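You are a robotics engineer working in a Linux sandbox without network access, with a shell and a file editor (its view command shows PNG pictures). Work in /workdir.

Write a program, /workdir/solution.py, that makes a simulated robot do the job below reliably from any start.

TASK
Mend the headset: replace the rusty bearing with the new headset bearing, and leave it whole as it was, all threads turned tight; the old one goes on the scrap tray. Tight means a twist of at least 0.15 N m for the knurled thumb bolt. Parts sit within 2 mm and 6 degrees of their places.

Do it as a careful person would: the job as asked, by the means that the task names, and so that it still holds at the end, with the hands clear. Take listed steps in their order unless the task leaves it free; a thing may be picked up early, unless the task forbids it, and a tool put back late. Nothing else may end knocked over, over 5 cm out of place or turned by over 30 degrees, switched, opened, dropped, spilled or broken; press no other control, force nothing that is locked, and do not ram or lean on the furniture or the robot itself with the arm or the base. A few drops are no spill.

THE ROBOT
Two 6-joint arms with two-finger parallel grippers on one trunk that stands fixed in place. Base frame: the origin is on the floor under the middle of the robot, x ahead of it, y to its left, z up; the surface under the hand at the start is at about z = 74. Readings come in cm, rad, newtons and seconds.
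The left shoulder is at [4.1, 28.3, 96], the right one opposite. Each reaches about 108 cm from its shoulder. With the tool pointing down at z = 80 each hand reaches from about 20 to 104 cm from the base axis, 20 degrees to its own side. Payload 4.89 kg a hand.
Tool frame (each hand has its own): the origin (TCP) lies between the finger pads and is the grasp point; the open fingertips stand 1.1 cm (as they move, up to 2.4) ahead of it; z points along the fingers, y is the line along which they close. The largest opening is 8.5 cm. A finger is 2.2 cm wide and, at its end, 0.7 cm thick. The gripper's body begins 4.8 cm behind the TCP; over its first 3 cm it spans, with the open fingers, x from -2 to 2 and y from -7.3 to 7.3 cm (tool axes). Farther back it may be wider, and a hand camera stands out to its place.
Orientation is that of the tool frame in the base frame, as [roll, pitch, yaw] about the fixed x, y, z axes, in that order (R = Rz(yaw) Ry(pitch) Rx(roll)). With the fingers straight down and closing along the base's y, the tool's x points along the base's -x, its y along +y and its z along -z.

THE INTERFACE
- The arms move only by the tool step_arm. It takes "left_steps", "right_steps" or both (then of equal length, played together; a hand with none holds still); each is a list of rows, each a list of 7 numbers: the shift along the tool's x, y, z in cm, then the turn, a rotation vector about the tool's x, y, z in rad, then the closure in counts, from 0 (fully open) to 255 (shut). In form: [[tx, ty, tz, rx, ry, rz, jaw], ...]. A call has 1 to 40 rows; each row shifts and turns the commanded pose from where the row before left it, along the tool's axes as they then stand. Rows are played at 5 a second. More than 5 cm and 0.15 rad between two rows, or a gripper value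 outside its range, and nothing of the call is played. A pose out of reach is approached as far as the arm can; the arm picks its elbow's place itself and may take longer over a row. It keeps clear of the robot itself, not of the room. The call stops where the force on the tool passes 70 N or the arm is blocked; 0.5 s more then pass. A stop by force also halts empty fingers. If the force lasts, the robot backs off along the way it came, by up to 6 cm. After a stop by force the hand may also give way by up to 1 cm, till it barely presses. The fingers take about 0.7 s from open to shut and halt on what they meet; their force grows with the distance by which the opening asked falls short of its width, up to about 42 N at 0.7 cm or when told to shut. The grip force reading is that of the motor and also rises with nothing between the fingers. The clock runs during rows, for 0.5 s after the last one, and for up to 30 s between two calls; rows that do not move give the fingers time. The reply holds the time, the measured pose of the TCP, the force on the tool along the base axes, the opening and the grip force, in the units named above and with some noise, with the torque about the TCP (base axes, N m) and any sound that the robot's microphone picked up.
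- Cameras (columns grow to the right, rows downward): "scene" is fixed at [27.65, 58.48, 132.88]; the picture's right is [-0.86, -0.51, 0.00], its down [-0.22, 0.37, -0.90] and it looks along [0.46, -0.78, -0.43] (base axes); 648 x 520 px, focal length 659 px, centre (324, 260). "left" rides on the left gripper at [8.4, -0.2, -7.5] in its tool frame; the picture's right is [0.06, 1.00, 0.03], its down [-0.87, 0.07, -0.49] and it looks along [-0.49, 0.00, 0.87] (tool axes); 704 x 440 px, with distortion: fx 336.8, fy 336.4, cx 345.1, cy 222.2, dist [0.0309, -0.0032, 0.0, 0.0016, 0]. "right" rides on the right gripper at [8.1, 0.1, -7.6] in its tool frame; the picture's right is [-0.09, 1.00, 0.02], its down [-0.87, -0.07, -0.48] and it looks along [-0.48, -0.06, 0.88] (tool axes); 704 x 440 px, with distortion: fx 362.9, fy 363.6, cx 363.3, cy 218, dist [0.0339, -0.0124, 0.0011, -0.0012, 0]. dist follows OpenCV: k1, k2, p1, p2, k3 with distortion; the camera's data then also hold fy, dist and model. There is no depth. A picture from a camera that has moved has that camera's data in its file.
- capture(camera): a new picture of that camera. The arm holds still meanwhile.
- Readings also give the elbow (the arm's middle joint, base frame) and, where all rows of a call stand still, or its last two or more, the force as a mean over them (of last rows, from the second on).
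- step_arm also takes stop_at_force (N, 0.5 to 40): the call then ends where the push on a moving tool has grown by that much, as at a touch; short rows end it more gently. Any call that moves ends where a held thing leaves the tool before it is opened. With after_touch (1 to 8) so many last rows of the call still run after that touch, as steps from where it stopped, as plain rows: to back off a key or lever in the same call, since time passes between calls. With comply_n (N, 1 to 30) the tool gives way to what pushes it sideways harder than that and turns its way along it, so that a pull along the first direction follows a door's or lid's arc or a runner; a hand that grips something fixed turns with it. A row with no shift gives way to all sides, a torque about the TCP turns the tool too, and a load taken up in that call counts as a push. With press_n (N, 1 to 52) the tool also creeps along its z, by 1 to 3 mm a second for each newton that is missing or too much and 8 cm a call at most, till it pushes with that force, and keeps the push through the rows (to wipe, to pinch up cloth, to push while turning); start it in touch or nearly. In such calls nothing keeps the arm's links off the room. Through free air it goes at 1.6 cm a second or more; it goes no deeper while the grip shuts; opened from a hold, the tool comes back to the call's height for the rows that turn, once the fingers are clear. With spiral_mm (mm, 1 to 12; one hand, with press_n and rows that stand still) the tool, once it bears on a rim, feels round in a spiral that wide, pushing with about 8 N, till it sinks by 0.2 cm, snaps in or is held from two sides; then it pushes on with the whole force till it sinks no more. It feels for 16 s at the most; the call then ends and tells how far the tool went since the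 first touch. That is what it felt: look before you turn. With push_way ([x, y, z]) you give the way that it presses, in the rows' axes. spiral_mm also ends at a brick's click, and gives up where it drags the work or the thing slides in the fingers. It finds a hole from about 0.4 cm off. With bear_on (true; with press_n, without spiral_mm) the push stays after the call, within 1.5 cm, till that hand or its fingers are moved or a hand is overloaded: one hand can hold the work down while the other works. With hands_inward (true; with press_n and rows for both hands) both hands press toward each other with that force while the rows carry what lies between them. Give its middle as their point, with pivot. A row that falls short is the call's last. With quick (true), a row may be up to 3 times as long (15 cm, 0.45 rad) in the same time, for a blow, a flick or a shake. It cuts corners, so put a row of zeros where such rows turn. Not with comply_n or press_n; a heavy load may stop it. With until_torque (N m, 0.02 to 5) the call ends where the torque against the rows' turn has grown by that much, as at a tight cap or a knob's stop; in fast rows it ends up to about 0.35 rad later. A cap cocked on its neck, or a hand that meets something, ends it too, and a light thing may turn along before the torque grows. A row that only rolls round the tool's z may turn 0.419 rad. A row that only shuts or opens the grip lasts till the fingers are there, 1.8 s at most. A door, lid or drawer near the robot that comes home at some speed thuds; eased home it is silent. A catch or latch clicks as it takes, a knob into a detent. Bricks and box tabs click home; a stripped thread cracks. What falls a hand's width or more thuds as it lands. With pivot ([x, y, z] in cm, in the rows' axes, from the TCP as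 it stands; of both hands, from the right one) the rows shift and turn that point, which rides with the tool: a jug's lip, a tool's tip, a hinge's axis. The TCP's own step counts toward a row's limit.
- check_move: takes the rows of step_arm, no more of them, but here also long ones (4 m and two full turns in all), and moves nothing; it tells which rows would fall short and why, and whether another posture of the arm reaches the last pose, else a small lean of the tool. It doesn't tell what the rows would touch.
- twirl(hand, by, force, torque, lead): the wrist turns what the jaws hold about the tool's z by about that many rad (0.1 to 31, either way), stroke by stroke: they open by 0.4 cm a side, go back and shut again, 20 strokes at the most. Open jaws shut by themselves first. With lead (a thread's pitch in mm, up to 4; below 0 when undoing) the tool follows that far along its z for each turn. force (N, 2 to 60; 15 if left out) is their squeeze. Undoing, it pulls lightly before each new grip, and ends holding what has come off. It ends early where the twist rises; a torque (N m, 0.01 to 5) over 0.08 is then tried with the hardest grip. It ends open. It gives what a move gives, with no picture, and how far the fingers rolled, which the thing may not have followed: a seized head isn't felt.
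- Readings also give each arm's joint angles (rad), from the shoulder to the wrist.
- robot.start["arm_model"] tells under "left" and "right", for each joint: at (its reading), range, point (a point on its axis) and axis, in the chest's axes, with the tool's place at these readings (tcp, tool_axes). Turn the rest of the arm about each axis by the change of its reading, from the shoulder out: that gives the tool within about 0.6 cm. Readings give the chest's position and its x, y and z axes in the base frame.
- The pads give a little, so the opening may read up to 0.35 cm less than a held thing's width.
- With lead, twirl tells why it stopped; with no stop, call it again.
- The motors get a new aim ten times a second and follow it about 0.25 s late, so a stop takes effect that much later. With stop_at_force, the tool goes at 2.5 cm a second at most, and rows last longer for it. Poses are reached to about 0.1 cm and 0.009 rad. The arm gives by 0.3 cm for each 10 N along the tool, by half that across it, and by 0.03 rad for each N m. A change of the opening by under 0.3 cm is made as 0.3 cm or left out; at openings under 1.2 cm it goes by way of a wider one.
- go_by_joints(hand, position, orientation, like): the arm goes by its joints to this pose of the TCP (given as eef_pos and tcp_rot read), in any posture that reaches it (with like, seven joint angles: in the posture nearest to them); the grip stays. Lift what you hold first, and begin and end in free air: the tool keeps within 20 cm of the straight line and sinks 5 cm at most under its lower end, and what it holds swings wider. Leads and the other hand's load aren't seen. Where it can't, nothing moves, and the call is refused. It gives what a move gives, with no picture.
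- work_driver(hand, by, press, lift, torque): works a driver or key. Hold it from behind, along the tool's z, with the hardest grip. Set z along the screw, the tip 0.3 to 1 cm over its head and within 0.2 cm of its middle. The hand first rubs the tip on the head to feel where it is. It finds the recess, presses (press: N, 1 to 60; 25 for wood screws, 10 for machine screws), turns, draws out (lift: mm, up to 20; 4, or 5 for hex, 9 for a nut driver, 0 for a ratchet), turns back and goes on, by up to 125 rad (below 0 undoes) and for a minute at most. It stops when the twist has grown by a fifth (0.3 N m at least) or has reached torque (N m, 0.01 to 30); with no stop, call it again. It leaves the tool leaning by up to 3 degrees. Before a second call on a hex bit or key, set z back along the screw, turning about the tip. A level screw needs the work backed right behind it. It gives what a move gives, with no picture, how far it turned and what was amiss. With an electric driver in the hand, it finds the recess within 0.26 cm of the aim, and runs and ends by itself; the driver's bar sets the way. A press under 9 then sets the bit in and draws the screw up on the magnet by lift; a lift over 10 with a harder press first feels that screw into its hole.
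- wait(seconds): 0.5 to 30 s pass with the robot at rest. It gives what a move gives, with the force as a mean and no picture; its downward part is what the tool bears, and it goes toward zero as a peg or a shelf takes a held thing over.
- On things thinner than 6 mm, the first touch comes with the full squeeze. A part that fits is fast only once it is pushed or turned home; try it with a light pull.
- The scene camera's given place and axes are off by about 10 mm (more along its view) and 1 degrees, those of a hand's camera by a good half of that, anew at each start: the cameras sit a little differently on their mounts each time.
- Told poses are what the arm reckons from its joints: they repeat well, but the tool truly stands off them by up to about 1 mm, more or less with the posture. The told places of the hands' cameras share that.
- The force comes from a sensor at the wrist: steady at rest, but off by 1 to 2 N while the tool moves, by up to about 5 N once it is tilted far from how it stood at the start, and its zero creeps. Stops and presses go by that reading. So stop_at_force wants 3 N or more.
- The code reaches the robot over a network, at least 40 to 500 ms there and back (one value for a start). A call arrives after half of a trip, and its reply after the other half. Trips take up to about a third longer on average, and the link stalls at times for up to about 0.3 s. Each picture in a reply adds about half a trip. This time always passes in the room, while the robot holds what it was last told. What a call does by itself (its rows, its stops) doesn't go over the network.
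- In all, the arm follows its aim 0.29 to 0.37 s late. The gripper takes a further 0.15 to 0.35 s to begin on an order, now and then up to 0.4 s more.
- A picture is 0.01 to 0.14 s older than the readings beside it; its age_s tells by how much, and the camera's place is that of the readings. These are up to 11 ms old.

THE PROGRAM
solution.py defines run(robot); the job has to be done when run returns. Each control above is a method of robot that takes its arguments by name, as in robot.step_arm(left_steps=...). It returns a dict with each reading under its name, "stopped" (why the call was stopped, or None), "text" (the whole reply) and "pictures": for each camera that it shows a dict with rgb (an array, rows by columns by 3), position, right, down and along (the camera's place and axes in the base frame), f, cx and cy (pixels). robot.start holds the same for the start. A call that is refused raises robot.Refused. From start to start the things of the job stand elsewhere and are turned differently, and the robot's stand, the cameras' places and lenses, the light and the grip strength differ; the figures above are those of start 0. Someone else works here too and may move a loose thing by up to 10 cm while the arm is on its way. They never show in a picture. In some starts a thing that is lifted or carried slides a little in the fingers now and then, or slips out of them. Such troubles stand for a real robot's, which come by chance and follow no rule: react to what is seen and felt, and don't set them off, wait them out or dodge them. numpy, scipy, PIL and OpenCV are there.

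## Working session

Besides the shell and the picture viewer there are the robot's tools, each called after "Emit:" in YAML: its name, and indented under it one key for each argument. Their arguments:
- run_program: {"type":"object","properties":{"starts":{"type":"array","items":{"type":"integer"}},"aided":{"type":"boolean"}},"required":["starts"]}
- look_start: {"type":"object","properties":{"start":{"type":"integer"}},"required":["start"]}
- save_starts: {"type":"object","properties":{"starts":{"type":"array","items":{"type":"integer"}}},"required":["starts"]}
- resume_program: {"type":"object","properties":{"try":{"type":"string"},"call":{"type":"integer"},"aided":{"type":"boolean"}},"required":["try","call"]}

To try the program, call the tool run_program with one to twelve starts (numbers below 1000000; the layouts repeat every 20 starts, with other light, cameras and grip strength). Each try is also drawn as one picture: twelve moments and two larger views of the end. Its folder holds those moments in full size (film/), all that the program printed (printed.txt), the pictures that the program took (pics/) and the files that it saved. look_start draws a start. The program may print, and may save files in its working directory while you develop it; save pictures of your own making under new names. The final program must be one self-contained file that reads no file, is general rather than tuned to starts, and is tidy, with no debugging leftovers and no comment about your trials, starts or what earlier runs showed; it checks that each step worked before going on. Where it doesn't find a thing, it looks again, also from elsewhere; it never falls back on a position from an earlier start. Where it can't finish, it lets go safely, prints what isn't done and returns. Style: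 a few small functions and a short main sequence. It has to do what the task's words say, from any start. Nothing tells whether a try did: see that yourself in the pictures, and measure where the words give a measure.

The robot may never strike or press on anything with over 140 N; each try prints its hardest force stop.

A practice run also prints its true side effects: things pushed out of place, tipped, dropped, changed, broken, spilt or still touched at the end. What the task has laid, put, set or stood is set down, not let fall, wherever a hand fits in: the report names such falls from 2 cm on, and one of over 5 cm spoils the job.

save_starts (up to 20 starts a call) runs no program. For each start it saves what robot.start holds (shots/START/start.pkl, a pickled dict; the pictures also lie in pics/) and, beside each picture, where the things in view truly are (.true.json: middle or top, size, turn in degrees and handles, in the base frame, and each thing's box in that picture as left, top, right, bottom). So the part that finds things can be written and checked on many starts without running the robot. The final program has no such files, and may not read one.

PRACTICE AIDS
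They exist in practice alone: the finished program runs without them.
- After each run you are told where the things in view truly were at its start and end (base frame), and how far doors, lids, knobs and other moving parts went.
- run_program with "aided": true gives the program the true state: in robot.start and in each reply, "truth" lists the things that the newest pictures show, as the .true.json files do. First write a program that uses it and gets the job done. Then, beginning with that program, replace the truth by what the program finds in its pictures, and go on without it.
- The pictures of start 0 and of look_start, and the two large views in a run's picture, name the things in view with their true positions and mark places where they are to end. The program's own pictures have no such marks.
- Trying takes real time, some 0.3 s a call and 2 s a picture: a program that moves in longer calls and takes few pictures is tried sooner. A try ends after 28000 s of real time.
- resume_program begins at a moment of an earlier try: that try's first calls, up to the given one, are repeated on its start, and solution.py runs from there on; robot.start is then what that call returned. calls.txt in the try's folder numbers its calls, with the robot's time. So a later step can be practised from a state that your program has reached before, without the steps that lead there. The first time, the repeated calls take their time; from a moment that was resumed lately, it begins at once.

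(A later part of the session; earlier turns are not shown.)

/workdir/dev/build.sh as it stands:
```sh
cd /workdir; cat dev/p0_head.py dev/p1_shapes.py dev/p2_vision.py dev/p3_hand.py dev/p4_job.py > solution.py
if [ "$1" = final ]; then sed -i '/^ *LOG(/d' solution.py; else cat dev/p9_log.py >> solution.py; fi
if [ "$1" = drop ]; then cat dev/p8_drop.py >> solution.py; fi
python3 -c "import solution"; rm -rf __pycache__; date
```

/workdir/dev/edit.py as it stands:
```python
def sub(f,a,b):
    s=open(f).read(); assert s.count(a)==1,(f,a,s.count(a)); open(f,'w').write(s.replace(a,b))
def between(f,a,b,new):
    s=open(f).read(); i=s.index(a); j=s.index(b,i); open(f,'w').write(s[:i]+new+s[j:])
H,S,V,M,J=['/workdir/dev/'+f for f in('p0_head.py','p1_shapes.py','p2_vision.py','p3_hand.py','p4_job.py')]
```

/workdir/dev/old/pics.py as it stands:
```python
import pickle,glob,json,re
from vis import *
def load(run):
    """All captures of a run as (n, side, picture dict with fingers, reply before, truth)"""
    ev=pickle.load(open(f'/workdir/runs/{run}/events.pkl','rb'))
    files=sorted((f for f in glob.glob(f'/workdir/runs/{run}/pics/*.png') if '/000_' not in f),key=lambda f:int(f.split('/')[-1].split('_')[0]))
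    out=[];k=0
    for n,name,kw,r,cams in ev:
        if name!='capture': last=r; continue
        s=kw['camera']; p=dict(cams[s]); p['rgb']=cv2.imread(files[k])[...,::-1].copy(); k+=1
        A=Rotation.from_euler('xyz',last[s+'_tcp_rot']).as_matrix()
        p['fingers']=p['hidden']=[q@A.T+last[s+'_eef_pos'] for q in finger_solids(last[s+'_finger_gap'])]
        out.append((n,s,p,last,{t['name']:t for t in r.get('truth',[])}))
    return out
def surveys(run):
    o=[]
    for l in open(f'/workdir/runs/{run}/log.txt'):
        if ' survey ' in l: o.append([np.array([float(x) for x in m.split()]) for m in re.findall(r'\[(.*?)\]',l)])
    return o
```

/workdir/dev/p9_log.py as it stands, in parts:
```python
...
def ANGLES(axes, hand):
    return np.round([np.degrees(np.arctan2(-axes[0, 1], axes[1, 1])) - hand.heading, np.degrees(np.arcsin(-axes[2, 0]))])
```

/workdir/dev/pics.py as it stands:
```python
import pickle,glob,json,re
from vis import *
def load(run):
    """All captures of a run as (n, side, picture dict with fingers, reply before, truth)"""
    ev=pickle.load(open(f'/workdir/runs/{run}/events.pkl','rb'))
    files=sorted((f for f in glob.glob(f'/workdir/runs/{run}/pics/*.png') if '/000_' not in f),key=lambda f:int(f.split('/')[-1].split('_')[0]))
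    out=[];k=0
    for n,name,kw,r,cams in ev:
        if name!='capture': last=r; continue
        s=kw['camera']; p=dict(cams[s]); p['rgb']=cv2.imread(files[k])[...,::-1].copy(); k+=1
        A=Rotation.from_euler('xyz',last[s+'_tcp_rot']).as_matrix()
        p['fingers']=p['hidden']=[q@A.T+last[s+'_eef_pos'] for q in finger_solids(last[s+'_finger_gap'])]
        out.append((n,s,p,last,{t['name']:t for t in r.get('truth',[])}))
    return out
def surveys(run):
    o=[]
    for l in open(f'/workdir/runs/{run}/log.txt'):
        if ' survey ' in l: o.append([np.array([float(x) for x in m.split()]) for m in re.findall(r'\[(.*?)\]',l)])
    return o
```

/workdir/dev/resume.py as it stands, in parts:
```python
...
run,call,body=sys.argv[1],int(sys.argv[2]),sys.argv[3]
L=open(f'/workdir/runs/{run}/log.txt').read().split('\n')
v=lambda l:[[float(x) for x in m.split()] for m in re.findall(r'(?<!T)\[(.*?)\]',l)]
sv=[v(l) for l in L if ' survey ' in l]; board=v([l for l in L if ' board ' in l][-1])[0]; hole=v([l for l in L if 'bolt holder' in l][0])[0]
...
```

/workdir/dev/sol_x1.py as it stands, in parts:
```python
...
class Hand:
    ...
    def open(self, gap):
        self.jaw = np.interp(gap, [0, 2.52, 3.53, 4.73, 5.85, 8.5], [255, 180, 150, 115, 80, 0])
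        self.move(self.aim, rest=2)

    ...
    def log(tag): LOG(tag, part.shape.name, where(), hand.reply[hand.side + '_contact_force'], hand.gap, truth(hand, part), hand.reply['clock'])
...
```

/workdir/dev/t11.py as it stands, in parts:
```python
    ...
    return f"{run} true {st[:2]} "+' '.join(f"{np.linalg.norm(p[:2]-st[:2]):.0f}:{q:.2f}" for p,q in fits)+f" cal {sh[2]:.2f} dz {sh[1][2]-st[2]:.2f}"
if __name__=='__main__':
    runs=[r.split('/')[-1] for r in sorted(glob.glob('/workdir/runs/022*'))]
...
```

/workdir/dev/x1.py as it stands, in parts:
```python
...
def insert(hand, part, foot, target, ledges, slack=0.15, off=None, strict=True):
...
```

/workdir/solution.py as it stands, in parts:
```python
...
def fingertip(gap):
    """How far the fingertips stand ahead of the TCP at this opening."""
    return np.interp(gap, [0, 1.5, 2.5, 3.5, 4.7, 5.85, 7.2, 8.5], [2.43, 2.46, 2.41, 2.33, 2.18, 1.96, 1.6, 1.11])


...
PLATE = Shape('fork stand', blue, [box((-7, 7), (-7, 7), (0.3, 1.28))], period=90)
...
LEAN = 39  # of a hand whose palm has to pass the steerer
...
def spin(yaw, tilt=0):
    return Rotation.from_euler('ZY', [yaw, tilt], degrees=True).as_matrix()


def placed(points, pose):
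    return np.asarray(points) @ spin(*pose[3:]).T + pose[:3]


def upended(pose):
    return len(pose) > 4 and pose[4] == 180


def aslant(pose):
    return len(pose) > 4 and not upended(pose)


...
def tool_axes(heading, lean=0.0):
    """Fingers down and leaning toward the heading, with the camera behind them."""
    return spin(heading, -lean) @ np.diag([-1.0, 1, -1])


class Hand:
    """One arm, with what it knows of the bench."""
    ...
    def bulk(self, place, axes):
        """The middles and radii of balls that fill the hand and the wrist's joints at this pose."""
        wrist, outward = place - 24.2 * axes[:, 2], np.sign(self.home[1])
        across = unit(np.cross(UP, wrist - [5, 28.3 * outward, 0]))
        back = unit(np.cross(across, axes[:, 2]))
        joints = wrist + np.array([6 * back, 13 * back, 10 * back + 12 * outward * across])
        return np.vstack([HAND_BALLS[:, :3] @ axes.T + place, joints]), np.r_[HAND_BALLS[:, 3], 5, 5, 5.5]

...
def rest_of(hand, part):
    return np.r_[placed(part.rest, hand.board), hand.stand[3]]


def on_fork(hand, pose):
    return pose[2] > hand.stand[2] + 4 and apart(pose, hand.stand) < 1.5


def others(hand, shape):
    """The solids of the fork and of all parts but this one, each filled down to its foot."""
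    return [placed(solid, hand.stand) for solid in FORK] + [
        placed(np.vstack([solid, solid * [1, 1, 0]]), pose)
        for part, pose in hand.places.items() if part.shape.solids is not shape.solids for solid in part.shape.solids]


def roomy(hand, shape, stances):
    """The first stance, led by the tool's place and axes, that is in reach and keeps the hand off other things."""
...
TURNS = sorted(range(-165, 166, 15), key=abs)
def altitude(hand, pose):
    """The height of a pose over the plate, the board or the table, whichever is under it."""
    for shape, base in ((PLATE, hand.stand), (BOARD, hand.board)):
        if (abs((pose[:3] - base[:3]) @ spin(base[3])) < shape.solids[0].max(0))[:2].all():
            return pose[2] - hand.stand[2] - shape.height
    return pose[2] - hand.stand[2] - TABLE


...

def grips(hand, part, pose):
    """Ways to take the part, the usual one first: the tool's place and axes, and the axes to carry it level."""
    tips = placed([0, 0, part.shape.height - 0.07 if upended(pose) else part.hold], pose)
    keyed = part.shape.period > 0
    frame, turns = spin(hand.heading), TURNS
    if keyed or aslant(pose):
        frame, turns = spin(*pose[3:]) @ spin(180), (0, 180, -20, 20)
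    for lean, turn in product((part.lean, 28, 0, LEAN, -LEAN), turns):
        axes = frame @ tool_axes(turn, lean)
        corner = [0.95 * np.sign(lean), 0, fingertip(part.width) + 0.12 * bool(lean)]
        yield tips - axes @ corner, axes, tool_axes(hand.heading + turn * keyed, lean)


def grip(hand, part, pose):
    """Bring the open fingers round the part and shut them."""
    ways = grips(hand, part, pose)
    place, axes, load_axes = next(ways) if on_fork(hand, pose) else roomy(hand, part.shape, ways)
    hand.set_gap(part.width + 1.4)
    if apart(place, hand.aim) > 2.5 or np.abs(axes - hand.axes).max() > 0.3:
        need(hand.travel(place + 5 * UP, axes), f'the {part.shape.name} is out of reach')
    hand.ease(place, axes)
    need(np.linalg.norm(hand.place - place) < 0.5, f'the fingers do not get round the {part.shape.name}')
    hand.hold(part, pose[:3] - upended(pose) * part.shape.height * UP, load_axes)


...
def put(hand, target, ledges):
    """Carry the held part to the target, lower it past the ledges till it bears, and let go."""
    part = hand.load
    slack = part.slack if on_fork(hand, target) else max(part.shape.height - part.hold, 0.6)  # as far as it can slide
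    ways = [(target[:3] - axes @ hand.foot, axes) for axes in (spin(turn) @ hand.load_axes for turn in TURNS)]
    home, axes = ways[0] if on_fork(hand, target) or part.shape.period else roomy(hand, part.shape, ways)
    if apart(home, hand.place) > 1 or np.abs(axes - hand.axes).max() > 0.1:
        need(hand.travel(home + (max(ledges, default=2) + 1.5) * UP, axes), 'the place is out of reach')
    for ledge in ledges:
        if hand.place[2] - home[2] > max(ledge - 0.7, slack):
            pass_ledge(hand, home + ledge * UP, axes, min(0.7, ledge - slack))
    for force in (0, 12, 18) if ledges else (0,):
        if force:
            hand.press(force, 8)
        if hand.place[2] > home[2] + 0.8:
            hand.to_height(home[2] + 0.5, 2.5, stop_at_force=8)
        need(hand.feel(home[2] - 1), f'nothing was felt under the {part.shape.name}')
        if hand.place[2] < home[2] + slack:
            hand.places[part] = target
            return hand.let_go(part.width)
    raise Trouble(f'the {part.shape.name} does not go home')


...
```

Emit:
run_program:
  starts: [200,201,202,203,204,205,206,207,208,209]

```text
start 200: the program ran to its end; ended at 1536 s after 480 calls; force stops 0; side effects: none; picture: runs/024_start200/film.png
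truly, at the start (base frame, cm): headset bearing middle [66.9, -11.6, 75.6], turned 86.0 degrees; head tube middle [47.3, -19.3, 83.7], turned -105.0 degrees; bearing cover middle [46.9, -20.9, 88.6], turned -105.0 degrees; headset spacer middle [46.9, -20.9, 89.6], turned -105.0 degrees; handlebar stem middle [46.3, -23.0, 92.2], turned -105.0 degrees; top cap middle [46.9, -20.9, 94.2], turned -105.0 degrees; knurled thumb bolt middle [46.9, -20.9, 94.3], turned -105.0 degrees; scrap tray middle [79.0, -5.5, 74.5], turned -115.0 degrees
truly, at the end (base frame, cm): headset bearing middle [46.9, -20.9, 79.4], turned 91.0 degrees; head tube middle [47.4, -19.3, 83.7], turned -104.0 degrees; bearing cover middle [46.9, -20.8, 88.6], turned -105.0 degrees; headset spacer middle [46.9, -20.9, 89.7], turned -104.0 degrees; handlebar stem middle [42.1, -20.8, 77.8], turned -86.0 degrees; top cap middle [45.1, -39.5, 75.0], turned -104.0 degrees; knurled thumb bolt middle [54.1, -37.9, 76.9], turned -104.0 degrees; rusty bearing middle [79.8, -5.9, 74.0], turned -104.0 degrees; scrap tray middle [79.0, -5.5, 74.5], turned -115.0 degrees; fork stand middle [46.9, -20.9, 84.2], turned -105.0 degrees
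The headset is not mended: there is no room for the hand at the stem. Not done: build up, tighten bolt, check alignment.

start 201: the program ran to its end; ended at 1215 s after 432 calls; force stops 0; side effects: none; picture: runs/024_start201/film.png
truly, at the start (base frame, cm): headset bearing middle [74.0, -9.9, 76.0], turned 89.0 degrees; head tube middle [52.5, -21.7, 84.1], turned -77.0 degrees; bearing cover middle [52.8, -23.3, 89.0], turned -77.0 degrees; headset spacer middle [52.8, -23.3, 90.1], turned -77.0 degrees; handlebar stem middle [53.3, -25.4, 92.7], turned -77.0 degrees; top cap middle [52.8, -23.3, 94.6], turned -77.0 degrees; knurled thumb bolt middle [52.8, -23.3, 94.8], turned -77.0 degrees; scrap tray middle [95.2, -7.1, 75.0], turned -178.0 degrees; fork stand middle [52.8, -23.3, 84.7], turned -77.0 degrees; headset board middle [50.9, -25.0, 75.8], turned -94.0 degrees
truly, at the end (base frame, cm): headset bearing middle [52.8, -23.3, 79.8], turned 89.0 degrees; head tube middle [52.5, -21.7, 84.1], turned -77.0 degrees; bearing cover middle [52.9, -23.3, 89.0], turned -71.0 degrees; headset spacer middle [52.9, -23.3, 90.1], turned -74.0 degrees; handlebar stem middle [53.3, -25.4, 92.7], turned -77.0 degrees; top cap middle [52.8, -23.3, 94.6], turned -77.0 degrees; knurled thumb bolt middle [52.8, -23.3, 94.8], turned 67.0 degrees; rusty bearing middle [95.2, -7.2, 74.4], turned -79.0 degrees; scrap tray middle [95.2, -7.1, 75.0], turned -178.0 degrees; fork stand middle [52.8, -23.3, 84.7], turned -77.0 degrees; headset board middle [50.9, -25.0, 75.8], turned -94.0 degrees
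The headset is mended.

start 202: the program ran to its end; ended at 1274 s after 400 calls; force stops 0; side effects: none; picture: runs/024_start202/film.png
truly, at the start (base frame, cm): headset bearing middle [80.9, 5.5, 77.3], turned 95.0 degrees; head tube middle [64.5, -8.1, 85.4], turned -91.0 degrees; bearing cover middle [64.5, -9.8, 90.3], turned -91.0 degrees; headset spacer middle [64.5, -9.8, 91.4], turned -91.0 degrees; handlebar stem middle [64.5, -12.0, 94.0], turned -91.0 degrees; top cap middle [64.5, -9.8, 95.9], turned -91.0 degrees; knurled thumb bolt middle [64.5, -9.8, 96.1], turned -91.0 degrees; scrap tray middle [96.4, 9.8, 76.2], turned -161.0 degrees
truly, at the end (base frame, cm): headset bearing middle [64.5, -9.8, 81.1], turned 95.0 degrees; head tube middle [64.6, -8.1, 85.4], turned -91.0 degrees; bearing cover middle [64.5, -9.8, 90.3], turned -91.0 degrees; headset spacer middle [64.5, -9.8, 91.4], turned -91.0 degrees; handlebar stem middle [64.5, -12.0, 94.0], turned -92.0 degrees; top cap middle [64.5, -9.8, 95.9], turned -91.0 degrees; knurled thumb bolt middle [64.5, -9.8, 96.1], turned -93.0 degrees; rusty bearing middle [96.2, 9.8, 75.7], turned -91.0 degrees; scrap tray middle [96.4, 9.8, 76.2], turned -161.0 degrees
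The headset is mended.

start 203: the program ran to its end; ended at 1164 s after 415 calls; force stops 0; side effects: none; picture: runs/024_start203/film.png
truly, at the start (base frame, cm): headset bearing middle [76.1, 0.6, 76.9], turned 95.0 degrees; head tube middle [60.7, -10.5, 85.0], turned -85.0 degrees; bearing cover middle [60.9, -12.1, 89.9], turned -85.0 degrees; headset spacer middle [60.9, -12.1, 90.9], turned -85.0 degrees; handlebar stem middle [61.1, -14.3, 93.5], turned -85.0 degrees; top cap middle [60.9, -12.1, 95.5], turned -85.0 degrees; knurled thumb bolt middle [60.9, -12.1, 95.6], turned -85.0 degrees; scrap tray middle [79.9, 16.0, 75.8], turned 110.0 degrees; fork stand middle [60.9, -12.1, 85.5], turned -85.0 degrees; headset board middle [57.1, -13.7, 76.6], turned -82.0 degrees
truly, at the end (base frame, cm): headset bearing middle [60.9, -12.1, 80.7], turned 94.0 degrees; head tube middle [60.8, -10.5, 85.0], turned -85.0 degrees; bearing cover middle [60.9, -12.1, 89.9], turned -76.0 degrees; handlebar stem middle [61.1, -14.3, 93.5], turned -85.0 degrees; top cap middle [60.9, -12.2, 95.5], turned -95.0 degrees; knurled thumb bolt middle [60.9, -12.1, 95.6], turned 99.0 degrees; rusty bearing middle [79.8, 16.0, 75.3], turned -86.0 degrees; scrap tray middle [79.9, 16.0, 75.8], turned 110.0 degrees
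The headset is mended.

start 204: the program ran to its end; ended at 1375 s after 447 calls; force stops 0; side effects: none; picture: runs/024_start204/film.png
truly, at the start (base frame, cm): headset bearing middle [72.0, 3.9, 76.5], turned 88.0 degrees; head tube middle [51.2, -9.0, 84.6], turned -109.0 degrees; bearing cover middle [50.7, -10.6, 89.5], turned -109.0 degrees; headset spacer middle [50.7, -10.6, 90.5], turned -109.0 degrees; handlebar stem middle [50.0, -12.6, 93.1], turned -109.0 degrees; top cap middle [50.7, -10.6, 95.1], turned -109.0 degrees; knurled thumb bolt middle [50.7, -10.6, 95.2], turned -109.0 degrees; scrap tray middle [85.4, 4.7, 75.4], turned -132.0 degrees
truly, at the end (base frame, cm): headset bearing middle [50.7, -10.5, 80.3], turned 87.0 degrees; head tube middle [51.2, -9.0, 84.6], turned -109.0 degrees; bearing cover middle [50.7, -10.5, 89.5], turned -109.0 degrees; headset spacer middle [50.7, -10.5, 90.5], turned -110.0 degrees; handlebar stem middle [50.0, -12.6, 93.1], turned -109.0 degrees; top cap middle [50.7, -10.5, 95.1], turned -110.0 degrees; knurled thumb bolt middle [50.7, -10.6, 95.2], turned 44.0 degrees; rusty bearing middle [85.9, 4.1, 74.9], turned -109.0 degrees; scrap tray middle [85.4, 4.7, 75.4], turned -132.0 degrees; yellow cycling jersey middle [56.0, -66.5, 77.6], its own corners (two of the hem, then the upper outer ends) [[58.2, -72.6, 74.2], [53.7, -67.4, 74.2], [57.4, -56.0, 74.2], [60.0, -64.2, 74.2]], the middle of its top edge [58.2, -65.0, 81.8], 17% lying open
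The headset is mended.

start 205: the program ran to its end; ended at 1155 s after 403 calls; force stops 0; side effects: none; picture: runs/024_start205/film.png
truly, at the start (base frame, cm): headset bearing middle [76.9, 3.6, 77.0], turned 87.0 degrees; head tube middle [56.7, -5.8, 85.1], turned -79.0 degrees; bearing cover middle [57.0, -7.5, 90.1], turned -79.0 degrees; headset spacer middle [57.0, -7.5, 91.1], turned -79.0 degrees; handlebar stem middle [57.4, -9.6, 93.7], turned -79.0 degrees; top cap middle [57.0, -7.5, 95.7], turned -79.0 degrees; knurled thumb bolt middle [57.0, -7.5, 95.8], turned -79.0 degrees; scrap tray middle [88.4, 8.1, 76.0], turned 150.0 degrees
truly, at the end (base frame, cm): headset bearing middle [57.0, -7.4, 80.8], turned 87.0 degrees; head tube middle [56.7, -5.8, 85.1], turned -79.0 degrees; rusty bearing middle [88.4, 8.0, 75.4], turned -79.0 degrees; scrap tray middle [88.4, 8.1, 76.0], turned 150.0 degrees; yellow cycling jersey middle [59.7, -66.5, 78.2], its own corners (two of the hem, then the upper outer ends) [[61.9, -72.6, 74.8], [57.4, -67.4, 74.8], [61.3, -56.0, 74.8], [63.8, -64.3, 74.8]], the middle of its top edge [62.0, -65.1, 82.4], 17% lying open
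The headset is mended.

start 206: the program ran to its end; ended at 1323 s after 431 calls; force stops 0; side effects: none; picture: runs/024_start206/film.png
truly, at the start (base frame, cm): headset bearing middle [79.0, -1.5, 75.9], turned 93.0 degrees; head tube middle [60.8, -8.9, 84.0], turned -92.0 degrees; bearing cover middle [60.8, -10.6, 88.9], turned -92.0 degrees; headset spacer middle [60.8, -10.6, 90.0], turned -92.0 degrees; handlebar stem middle [60.7, -12.7, 92.6], turned -92.0 degrees; top cap middle [60.8, -10.6, 94.5], turned -92.0 degrees; knurled thumb bolt middle [60.8, -10.6, 94.7], turned -92.0 degrees; scrap tray middle [91.6, 12.5, 74.8], turned -124.0 degrees; fork stand middle [60.8, -10.6, 84.5], turned -92.0 degrees
truly, at the end (base frame, cm): headset bearing middle [60.8, -10.5, 79.7], turned 94.0 degrees; head tube middle [60.9, -8.9, 84.0], turned -92.0 degrees; bearing cover middle [60.8, -10.5, 88.9], turned -92.0 degrees; headset spacer middle [60.8, -10.5, 90.0], turned -98.0 degrees; handlebar stem middle [60.7, -12.7, 92.6], turned -92.0 degrees; top cap middle [60.8, -10.5, 94.5], turned -94.0 degrees; knurled thumb bolt middle [60.8, -10.5, 94.7], turned 29.0 degrees; rusty bearing middle [91.7, 12.5, 74.3], turned -92.0 degrees; scrap tray middle [91.6, 12.5, 74.8], turned -124.0 degrees
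The headset is mended.

start 207: the program ran to its end; ended at 1290 s after 414 calls; force stops 0; side effects: none; picture: runs/024_start207/film.png
truly, at the start (base frame, cm): headset bearing middle [76.4, -1.6, 76.0], turned 90.0 degrees; head tube middle [58.9, -8.6, 84.1], turned -64.0 degrees; bearing cover middle [59.6, -10.1, 89.0], turned -64.0 degrees; headset spacer middle [59.6, -10.1, 90.1], turned -64.0 degrees; handlebar stem middle [60.6, -12.0, 92.7], turned -64.0 degrees; top cap middle [59.6, -10.1, 94.6], turned -64.0 degrees; knurled thumb bolt middle [59.6, -10.1, 94.8], turned -64.0 degrees; scrap tray middle [91.0, 6.7, 74.9], turned -42.0 degrees; fork stand middle [59.6, -10.1, 84.6], turned -64.0 degrees
truly, at the end (base frame, cm): headset bearing middle [59.6, -10.0, 79.8], turned 104.0 degrees; head tube middle [58.9, -8.5, 84.1], turned -64.0 degrees; rusty bearing middle [90.8, 6.7, 74.4], turned -63.0 degrees; scrap tray middle [91.0, 6.7, 74.9], turned -42.0 degrees
The headset is mended.

start 208: the program ran to its end; ended at 1278 s after 436 calls; force stops 0; side effects: none; picture: runs/024_start208/film.png
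truly, at the start (base frame, cm): headset bearing middle [76.8, 8.1, 76.1], turned 91.0 degrees; head tube middle [60.7, -3.2, 84.2], turned -97.0 degrees; bearing cover middle [60.5, -4.8, 89.2], turned -97.0 degrees; headset spacer middle [60.5, -4.8, 90.2], turned -97.0 degrees; handlebar stem middle [60.2, -6.9, 92.8], turned -97.0 degrees; top cap middle [60.5, -4.8, 94.8], turned -97.0 degrees; knurled thumb bolt middle [60.5, -4.8, 94.9], turned -97.0 degrees; scrap tray middle [89.2, 10.6, 75.1], turned 165.0 degrees; fork stand middle [60.5, -4.8, 84.8], turned -97.0 degrees
truly, at the end (base frame, cm): headset bearing middle [60.6, -4.8, 79.9], turned 91.0 degrees; head tube middle [60.8, -3.2, 84.2], turned -97.0 degrees; bearing cover middle [60.5, -4.8, 89.2], turned -97.0 degrees; headset spacer middle [60.5, -4.8, 90.2], turned -97.0 degrees; handlebar stem middle [60.2, -6.9, 92.8], turned -98.0 degrees; top cap middle [60.5, -4.8, 94.8], turned -97.0 degrees; knurled thumb bolt middle [60.5, -4.8, 94.9], turned -95.0 degrees; rusty bearing middle [89.1, 10.8, 74.5], turned -97.0 degrees; scrap tray middle [89.2, 10.6, 75.1], turned 165.0 degrees; yellow cycling jersey middle [64.6, -63.1, 77.3], its own corners (two of the hem, then the upper outer ends) [[67.2, -69.0, 73.9], [62.4, -64.1, 73.9], [65.5, -52.5, 73.9], [68.5, -60.6, 73.9]], the middle of its top edge [66.8, -61.4, 81.4], 17% lying open
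The headset is mended.

start 209: the program ran to its end; ended at 1146 s after 403 calls; force stops 0; side effects: none; picture: runs/024_start209/film.png
truly, at the start (base frame, cm): headset bearing middle [82.0, 1.0, 75.5], turned 90.0 degrees; head tube middle [64.8, -12.4, 83.6], turned -106.0 degrees; bearing cover middle [64.4, -14.0, 88.5], turned -106.0 degrees; headset spacer middle [64.4, -14.0, 89.6], turned -106.0 degrees; handlebar stem middle [63.8, -16.1, 92.2], turned -106.0 degrees; top cap middle [64.4, -14.0, 94.1], turned -106.0 degrees; knurled thumb bolt middle [64.4, -14.0, 94.3], turned -106.0 degrees; scrap tray middle [96.3, 4.7, 74.4], turned -135.0 degrees; fork stand middle [64.4, -14.0, 84.1], turned -106.0 degrees
truly, at the end (base frame, cm): headset bearing middle [64.4, -13.9, 79.3], turned 89.0 degrees; head tube middle [64.9, -12.3, 83.6], turned -108.0 degrees; bearing cover middle [64.4, -13.9, 88.5], turned -108.0 degrees; headset spacer middle [64.4, -13.9, 89.6], turned -108.0 degrees; handlebar stem middle [63.8, -16.0, 92.2], turned -107.0 degrees; top cap middle [64.4, -13.9, 94.1], turned -106.0 degrees; knurled thumb bolt middle [64.4, -14.0, 94.3], turned 79.0 degrees; rusty bearing middle [96.4, 4.5, 73.9], turned -106.0 degrees; scrap tray middle [96.3, 4.7, 74.4], turned -135.0 degrees
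The headset is mended.
```

```bash
cd /workdir; cp solution.py dev/sol_024_final.py; cmp solution.py runs/024_start200/solution.py && echo same; head -3 runs/024_start200/calls.txt | cut -c1-250; grep -n -i -E "left the tool|thud|crack" runs/024*/calls.txt | cut -c1-200 | head -20; ls runs/024_start200/pics/*.png | wc -l
```

```text
same
1 2.5 s step_arm
2 5.3 s step_arm
3 5.4 s capture
66
```

View /workdir/runs/024_start200/film.png

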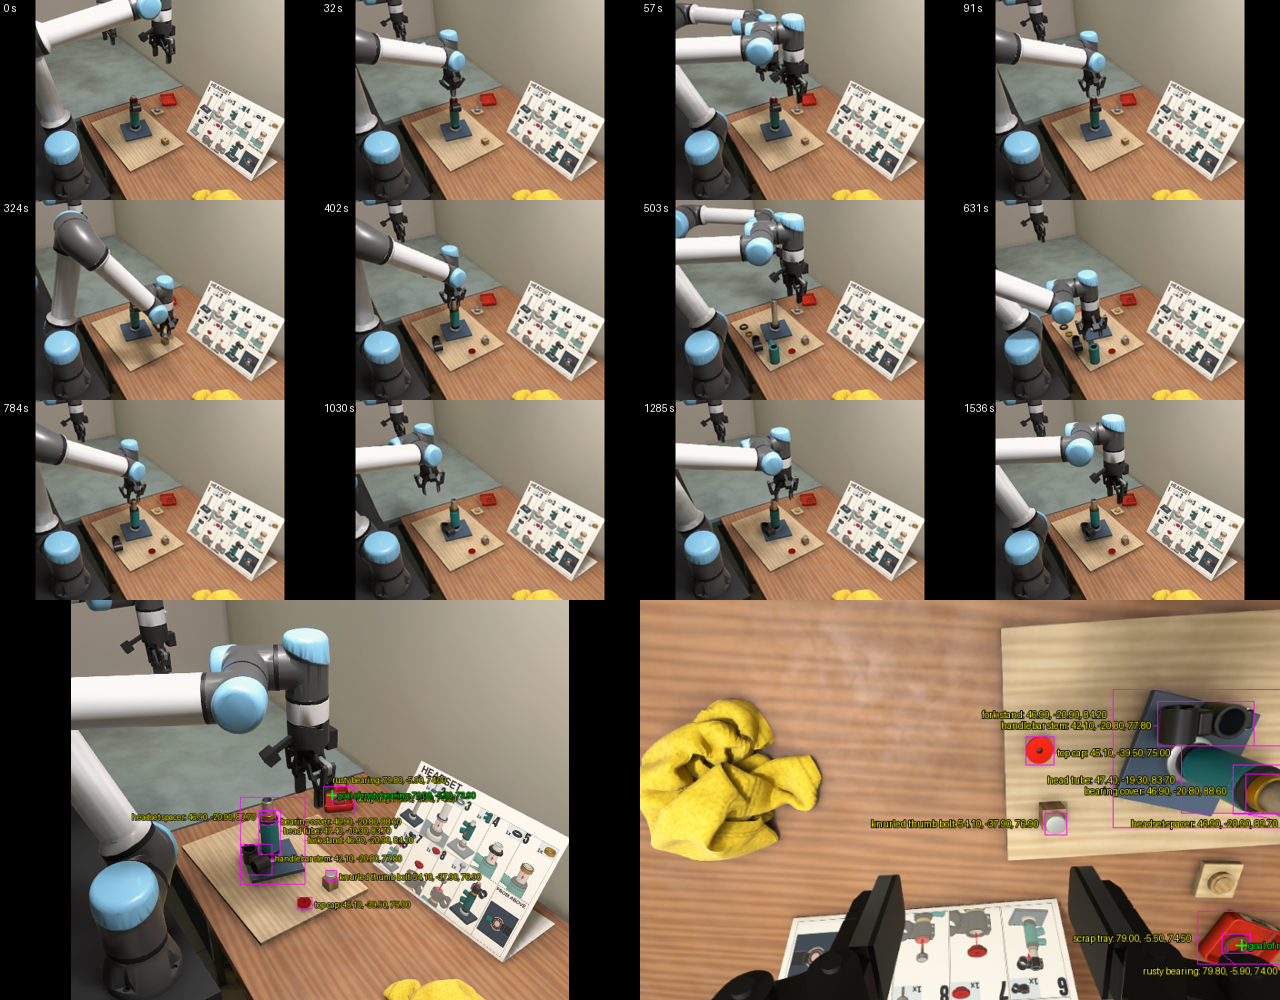

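```bash
cd /workdir/dev; cat resume.py; cp p?_*.py old3/; cat > e14.py <<'E'
from edit import *
s=open(J).read(); a=s.index('def grips(hand'); b=s.index('def grip(hand')
s=s[:a]+'''def grips(hand, part, pose):
    """Ways to take the part, the usual one first: the tool's place and axes, and the axes to carry it level."""
    hold = part.shape.height - 0.07 if upended(pose) else part.hold
    keyed, leans = part.shape.period > 0, (part.lean, 28, 0, LEAN, -LEAN)
    frame, turns = spin(hand.heading), TURNS
    if keyed or aslant(pose):
        frame, turns = spin(*pose[3:]) @ spin(180), (0, 180, -20, 20)
    by_rim = product([part.shape.height - 0.55], leans, TURNS) if keyed else ()  # over what sticks out at its sides
    for height, lean, turn in chain(product([hold], leans, turns), by_rim):
        axes = frame @ tool_axes(turn, lean)
        corner = [0.95 * np.sign(lean), 0, fingertip(part.width) + 0.12 * bool(lean)]
        yield placed([0, 0, height], pose) - axes @ corner, axes, tool_axes(hand.heading + turn * keyed, lean)


'''+s[b:]
open(J,'w').write(s)
sub(J,"ways[0] if on_fork(hand, target) or part.shape.period else","ways[0] if on_fork(hand, target) else")
E
python3 e14.py; bash build.sh; cat > t12.py <<'E'
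import sys,glob,re,types; sys.path.insert(0,'/workdir'); sys.dont_write_bytecode=True
import solution as s, numpy as np
from pics import surveys
from scipy.spatial import ConvexHull
def mk(stand,board):
    h=s.Hand.__new__(s.Hand); h.stand,h.board,h.home,h.heading=stand,board,np.array([42,-48,112]),stand[3]+180; h.reaches=lambda *a:True; h.places={}; return h
def room(h,shape,place,axes):
    solids=[*s.others(h,shape),s.placed(s.PLATE.solids[0],h.stand),*(s.placed(x,h.board) for x in s.GROUND)]
    b,r=h.bulk(place,axes); return min(((b@f[:,:3].T+f[:,3]).max(1)-r).min() for f in(ConvexHull(x).equations for x in solids))
H=[]
for d in sorted(glob.glob('/workdir/runs/02[23]*')):
    board=np.array([float(x) for x in re.search(r'\[(.*?)\]',[l for l in open(d+'/log.txt') if ' board ' in l][-1])[1].split()])
    H.append(mk(surveys(d.split('/')[-1])[0][1],board))
order=[s.THUMB_BOLT,*s.STACK]
def state(h,part): k=order.index(part); h.places={p:(s.rest_of if i<k else s.seat_of)(h,p) for i,p in enumerate(order)}
if __name__=='__main__':
  for part in(s.BAR_STEM,s.HEAD_TUBE):
    o=[]
    for h in H: state(h,part); p,a,_=next(s.grips(h,part,s.rest_of(h,part))); o.append(room(h,part.shape,p,a))
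    print(part.shape.name,'room at rest',np.round(sorted(o)[:5],2))
    rng=np.random.default_rng(0)
    for lo,hi in((4.5,6),(6,8),(8,10),(10,13)):
        c=[0,0,0]
        while sum(c)<50:
            h=H[rng.integers(len(H))]; state(h,part); rest=s.rest_of(h,part); d=rest[:2]-h.stand[:2]; a=np.arctan2(d[1],d[0])+rng.normal()*.5; r=rng.uniform(lo,hi)
            pose=h.stand+[r*np.cos(a),r*np.sin(a),0,rng.normal()*30]; pose[2]-=s.altitude(h,pose)
            if min(np.linalg.norm(s.placed(x,pose)[:,:2]-h.stand[:2],axis=1).min() for x in part.shape.solids)<2.4: continue
            try: p,ax,la=s.roomy(h,part.shape,s.grips(h,part,pose)); c[int(not any(np.allclose(p,q[0]) and np.allclose(ax,q[1]) for q,_ in zip(s.grips(h,part,pose),range(20))))]+=1
            except s.Trouble: c[2]+=1
        print(' ',lo,hi,'usual/rim/none',c)
  h=mk(np.array([46.9,-20.9,74.4,-105]),np.array([45.5,-22,74.4,-88])); state(h,s.BAR_STEM); pose=np.array([41.95,-18.65,75.68,-86])
  print([(int(s.ANGLES(a,h)[0]),int(s.ANGLES(a,h)[1]),round(float(room(h,s.STEM,p,a)),1)) for p,a,_ in s.grips(h,s.BAR_STEM,pose) if room(h,s.STEM,p,a)>-.1])
E
python3 t12.py
```

```text
"""usage: resume.py RUN CALL 'python body' -> appends a preamble that restores the state from the log"""
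import sys,re,pickle,numpy as np
run,call,body=sys.argv[1],int(sys.argv[2]),sys.argv[3]
L=open(f'/workdir/runs/{run}/log.txt').read().split('\n')
v=lambda l:[[float(x) for x in m.split()] for m in re.findall(r'(?<!T)\[(.*?)\]',l)]
sv=[v(l) for l in L if ' survey ' in l]; board=v([l for l in L if ' board ' in l][-1])[0]; hole=v([l for l in L if 'bolt holder' in l][0])[0]
open('/workdir/solution.py','a').write(f'''

def mend(left, right):
    (right.fix, right.stand), (left.fix, left.stand) = [map(np.array, s) for s in {sv}]
    right.heading, left.heading = right.stand[3] + 180, -22
    right.board = np.array({board})
    right.board[:2] += np.array({hole})[:2] - rest_of(right, THUMB_BOLT)[:2]
    left.board = right.board
    left.jaw = right.jaw = 80
    import dataclasses
    def flip(part, spot):
        take(right, part)
        axes, top = tool_axes(230, 90) @ spin(-90), np.array([51, 2, left.stand[2] + 37])
        left.set_gap(part.width + 1.4)
        right.travel(top - tool_axes(50, 90) @ (right.foot - [0, 0, part.shape.height]), tool_axes(50, 90))
        place = top - (0.07 + fingertip(part.width)) * axes[:, 2]
        left.travel(place - 7 * axes[:, 2], axes); left.move(place, axes, 2.5, 1)
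        left.hold(part, top, tool_axes(left.heading)); right.set_gap(part.width + 1.4); right.move(right.aim + 8 * axes[:, 2]); right.withdraw()
        put(left, np.r_[placed(spot, left.board), 0], ()); left.withdraw()
        LOG('FLIPPED', part.shape.name)
    places = right.places
    places.update({{part: seat_of(right, part) for part in (THUMB_BOLT, *STACK, OLD_BEARING)}})
    def parked(*parts): places.update({{part: rest_of(right, part) for part in parts}})
    def lost(hand, part): places[part] = np.r_[hand.place[:2], hand.stand[2:]]
    {body}
''')
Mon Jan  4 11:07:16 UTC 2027
stem room at rest [0.5  0.89 1.2  1.3  1.52]
  4.5 6 usual/rim/none [26, 24, 0]
  6 8 usual/rim/none [43, 7, 0]
  8 10 usual/rim/none [50, 0, 0]
  10 13 usual/rim/none [50, 0, 0]
head tube room at rest [7.23 7.23 7.23 7.23 7.23]
  4.5 6 usual/rim/none [48, 2, 0]
  6 8 usual/rim/none [50, 0, 0]
  8 10 usual/rim/none [50, 0, 0]
  10 13 usual/rim/none [50, 0, 0]
[(-56, 28, 0.4), (-71, 28, 1.2), (-86, 28, 2.1), (-101, 28, 2.0), (-116, 28, 1.2), (-131, 28, 0.2), (-41, 39, -0.1), (-56, 39, 0.8), (-71, 39, 1.7), (-86, 39, 2.5), (-101, 39, 2.4), (-116, 39, 1.5), (-131, 39, 0.7)]
```

Emit:
run_program:
  starts: [200,210,211,212,213,214]

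```text
start 200: the program ran to its end; ended at 1322 s after 507 calls; force stops 0; side effects: none; picture: runs/025_start200/film.png
truly, at the start (base frame, cm): headset bearing middle [66.9, -11.6, 75.6], turned 86.0 degrees; head tube middle [47.3, -19.3, 83.7], turned -105.0 degrees; bearing cover middle [46.9, -20.9, 88.6], turned -105.0 degrees; headset spacer middle [46.9, -20.9, 89.6], turned -105.0 degrees; handlebar stem middle [46.3, -23.0, 92.2], turned -105.0 degrees; top cap middle [46.9, -20.9, 94.2], turned -105.0 degrees; knurled thumb bolt middle [46.9, -20.9, 94.3], turned -105.0 degrees; scrap tray middle [79.0, -5.5, 74.5], turned -115.0 degrees
truly, at the end (base frame, cm): headset bearing middle [46.9, -20.8, 79.4], turned 85.0 degrees; head tube middle [47.4, -19.2, 83.7], turned -106.0 degrees; bearing cover middle [46.9, -20.8, 88.6], turned -101.0 degrees; handlebar stem middle [46.3, -22.9, 92.2], turned -106.0 degrees; top cap middle [46.9, -20.9, 94.2], turned -104.0 degrees; knurled thumb bolt middle [46.9, -20.8, 94.3], turned 46.0 degrees; rusty bearing middle [80.1, -6.0, 74.0], turned -105.0 degrees; scrap tray middle [79.1, -5.5, 74.5], turned -115.0 degrees; fork stand middle [46.9, -20.8, 84.2], turned -105.0 degrees
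The headset is mended.

start 210: the program ran to its end; ended at 1214 s after 441 calls; force stops 0; side effects: none; picture: runs/025_start210/film.png
truly, at the start (base frame, cm): headset bearing middle [87.7, 0.6, 76.2], turned 88.0 degrees; head tube middle [69.6, -9.2, 84.3], turned -74.0 degrees; bearing cover middle [70.0, -10.8, 89.2], turned -74.0 degrees; headset spacer middle [70.0, -10.8, 90.3], turned -74.0 degrees; handlebar stem middle [70.6, -12.8, 92.9], turned -74.0 degrees; top cap middle [70.0, -10.8, 94.8], turned -74.0 degrees; knurled thumb bolt middle [70.0, -10.8, 95.0], turned -74.0 degrees; scrap tray middle [98.4, 9.7, 75.1], turned 92.0 degrees
truly, at the end (base frame, cm): headset bearing middle [70.0, -10.8, 80.0], turned 88.0 degrees; head tube middle [69.6, -9.1, 84.3], turned -75.0 degrees; bearing cover middle [70.0, -10.7, 89.2], turned -75.0 degrees; headset spacer middle [70.0, -10.7, 90.3], turned -74.0 degrees; handlebar stem middle [70.6, -12.8, 92.9], turned -74.0 degrees; rusty bearing middle [98.3, 9.7, 74.6], turned -73.0 degrees; scrap tray middle [98.5, 9.7, 75.1], turned 92.0 degrees
The headset is mended.

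start 211: the program ran to its end; ended at 1191 s after 415 calls; force stops 0; side effects: none; picture: runs/025_start211/film.png
truly, at the start (base frame, cm): headset bearing middle [82.1, 10.8, 76.6], turned 97.0 degrees; head tube middle [65.0, -6.8, 84.7], turned -66.0 degrees; bearing cover middle [65.7, -8.3, 89.6], turned -66.0 degrees; headset spacer middle [65.7, -8.3, 90.7], turned -66.0 degrees; handlebar stem middle [66.6, -10.3, 93.3], turned -66.0 degrees; top cap middle [65.7, -8.3, 95.2], turned -66.0 degrees; knurled thumb bolt middle [65.7, -8.3, 95.4], turned -66.0 degrees; scrap tray middle [91.3, 11.8, 75.6], turned 116.0 degrees; fork stand middle [65.7, -8.3, 85.3], turned -66.0 degrees
truly, at the end (base frame, cm): headset bearing middle [65.7, -8.3, 80.4], turned 96.0 degrees; head tube middle [65.1, -6.8, 84.7], turned -66.0 degrees; bearing cover middle [65.7, -8.2, 89.6], turned -66.0 degrees; headset spacer middle [65.7, -8.3, 90.7], turned -67.0 degrees; handlebar stem middle [66.6, -10.2, 93.3], turned -67.0 degrees; top cap middle [65.7, -8.2, 95.2], turned -65.0 degrees; knurled thumb bolt middle [65.7, -8.3, 95.4], turned -60.0 degrees; rusty bearing middle [91.2, 12.0, 75.0], turned -81.0 degrees; scrap tray middle [91.3, 11.8, 75.6], turned 116.0 degrees
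The headset is mended.

start 212: the program ran to its end; ended at 1162 s after 414 calls; force stops 0; side effects: none; picture: runs/025_start212/film.png
truly, at the start (base frame, cm): headset bearing middle [74.3, 8.4, 76.7], turned 94.0 degrees; head tube middle [55.6, -4.2, 84.8], turned -93.0 degrees; bearing cover middle [55.5, -5.8, 89.7], turned -93.0 degrees; headset spacer middle [55.5, -5.8, 90.8], turned -93.0 degrees; handlebar stem middle [55.4, -8.0, 93.4], turned -93.0 degrees; top cap middle [55.5, -5.9, 95.3], turned -93.0 degrees; knurled thumb bolt middle [55.5, -5.8, 95.5], turned -93.0 degrees; scrap tray middle [77.7, -1.5, 75.6], turned -88.0 degrees
truly, at the end (base frame, cm): headset bearing middle [55.6, -5.9, 80.5], turned 94.0 degrees; head tube middle [55.7, -4.2, 84.8], turned -93.0 degrees; bearing cover middle [55.6, -5.8, 89.7], turned -93.0 degrees; headset spacer middle [55.6, -5.9, 90.8], turned -92.0 degrees; handlebar stem middle [55.5, -8.0, 93.4], turned -93.0 degrees; top cap middle [55.6, -5.8, 95.3], turned -93.0 degrees; knurled thumb bolt middle [55.6, -5.8, 95.5], turned 86.0 degrees; rusty bearing middle [77.7, -1.4, 75.1], turned -168.0 degrees; scrap tray middle [77.7, -1.5, 75.6], turned -88.0 degrees; yellow cycling jersey middle [65.5, -63.2, 77.8], its own corners (two of the hem, then the upper outer ends) [[68.4, -69.0, 74.5], [63.3, -64.3, 74.5], [65.9, -52.6, 74.5], [69.2, -60.6, 74.4]], the middle of its top edge [67.5, -61.5, 82.0], 17% lying open
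The headset is mended.

start 213: the program ran to its end; ended at 559 s after 142 calls; force stops 0; side effects: none; picture: runs/025_start213/film.png
truly, at the start (base frame, cm): headset bearing middle [79.7, 6.4, 75.6], turned 94.0 degrees; head tube middle [62.8, -4.9, 83.7], turned -106.0 degrees; bearing cover middle [62.3, -6.4, 88.6], turned -106.0 degrees; headset spacer middle [62.3, -6.4, 89.7], turned -106.0 degrees; handlebar stem middle [61.7, -8.5, 92.3], turned -106.0 degrees; top cap middle [62.3, -6.5, 94.2], turned -106.0 degrees; knurled thumb bolt middle [62.3, -6.4, 94.4], turned -106.0 degrees; scrap tray middle [91.6, 11.9, 74.5], turned 135.0 degrees; fork stand middle [62.3, -6.4, 84.2], turned -106.0 degrees; headset board middle [60.0, -7.2, 75.3], turned -88.0 degrees
truly, at the end (base frame, cm): headset bearing middle [79.7, 6.4, 75.6], turned 94.0 degrees; head tube middle [62.9, -5.0, 83.7], turned -106.0 degrees; bearing cover middle [62.5, -6.5, 88.6], turned -106.0 degrees; headset spacer middle [62.5, -6.5, 89.7], turned -106.0 degrees; handlebar stem middle [61.9, -8.6, 92.3], turned -106.0 degrees; top cap middle [62.5, -6.5, 94.2], turned -106.0 degrees; knurled thumb bolt middle [65.1, -18.1, 75.4], turned 154.0 degrees; scrap tray middle [91.6, 11.9, 74.5], turned 135.0 degrees
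The headset is not mended: the fingers do not get round the thumb bolt. Not done: strip fork, change bearing, build up, tighten bolt, check alignment.

start 214: the program ran to its end; ended at 1273 s after 405 calls; force stops 0; side effects: none; picture: runs/025_start214/film.png
truly, at the start (base frame, cm): headset bearing middle [74.4, -12.6, 75.7], turned 85.0 degrees; head tube middle [54.4, -22.6, 83.8], turned -104.0 degrees; bearing cover middle [54.0, -24.2, 88.7], turned -104.0 degrees; headset spacer middle [54.0, -24.2, 89.8], turned -104.0 degrees; handlebar stem middle [53.5, -26.3, 92.4], turned -104.0 degrees; top cap middle [54.0, -24.2, 94.3], turned -104.0 degrees; knurled thumb bolt middle [54.0, -24.2, 94.5], turned -104.0 degrees; scrap tray middle [89.5, -9.0, 74.6], turned 28.0 degrees
truly, at the end (base frame, cm): headset bearing middle [54.0, -24.3, 79.5], turned 84.0 degrees; head tube middle [54.5, -22.6, 83.8], turned -104.0 degrees; bearing cover middle [54.1, -24.3, 88.7], turned -104.0 degrees; headset spacer middle [54.1, -24.2, 89.8], turned -104.0 degrees; handlebar stem middle [53.6, -26.3, 92.4], turned -103.0 degrees; top cap middle [54.1, -24.2, 94.3], turned -103.0 degrees; knurled thumb bolt middle [54.0, -24.2, 94.5], turned -106.0 degrees; rusty bearing middle [89.4, -9.3, 74.1], turned -104.0 degrees; scrap tray middle [89.5, -9.0, 74.6], turned 28.0 degrees; fork stand middle [54.0, -24.2, 84.3], turned -104.0 degrees
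The headset is mended.
```

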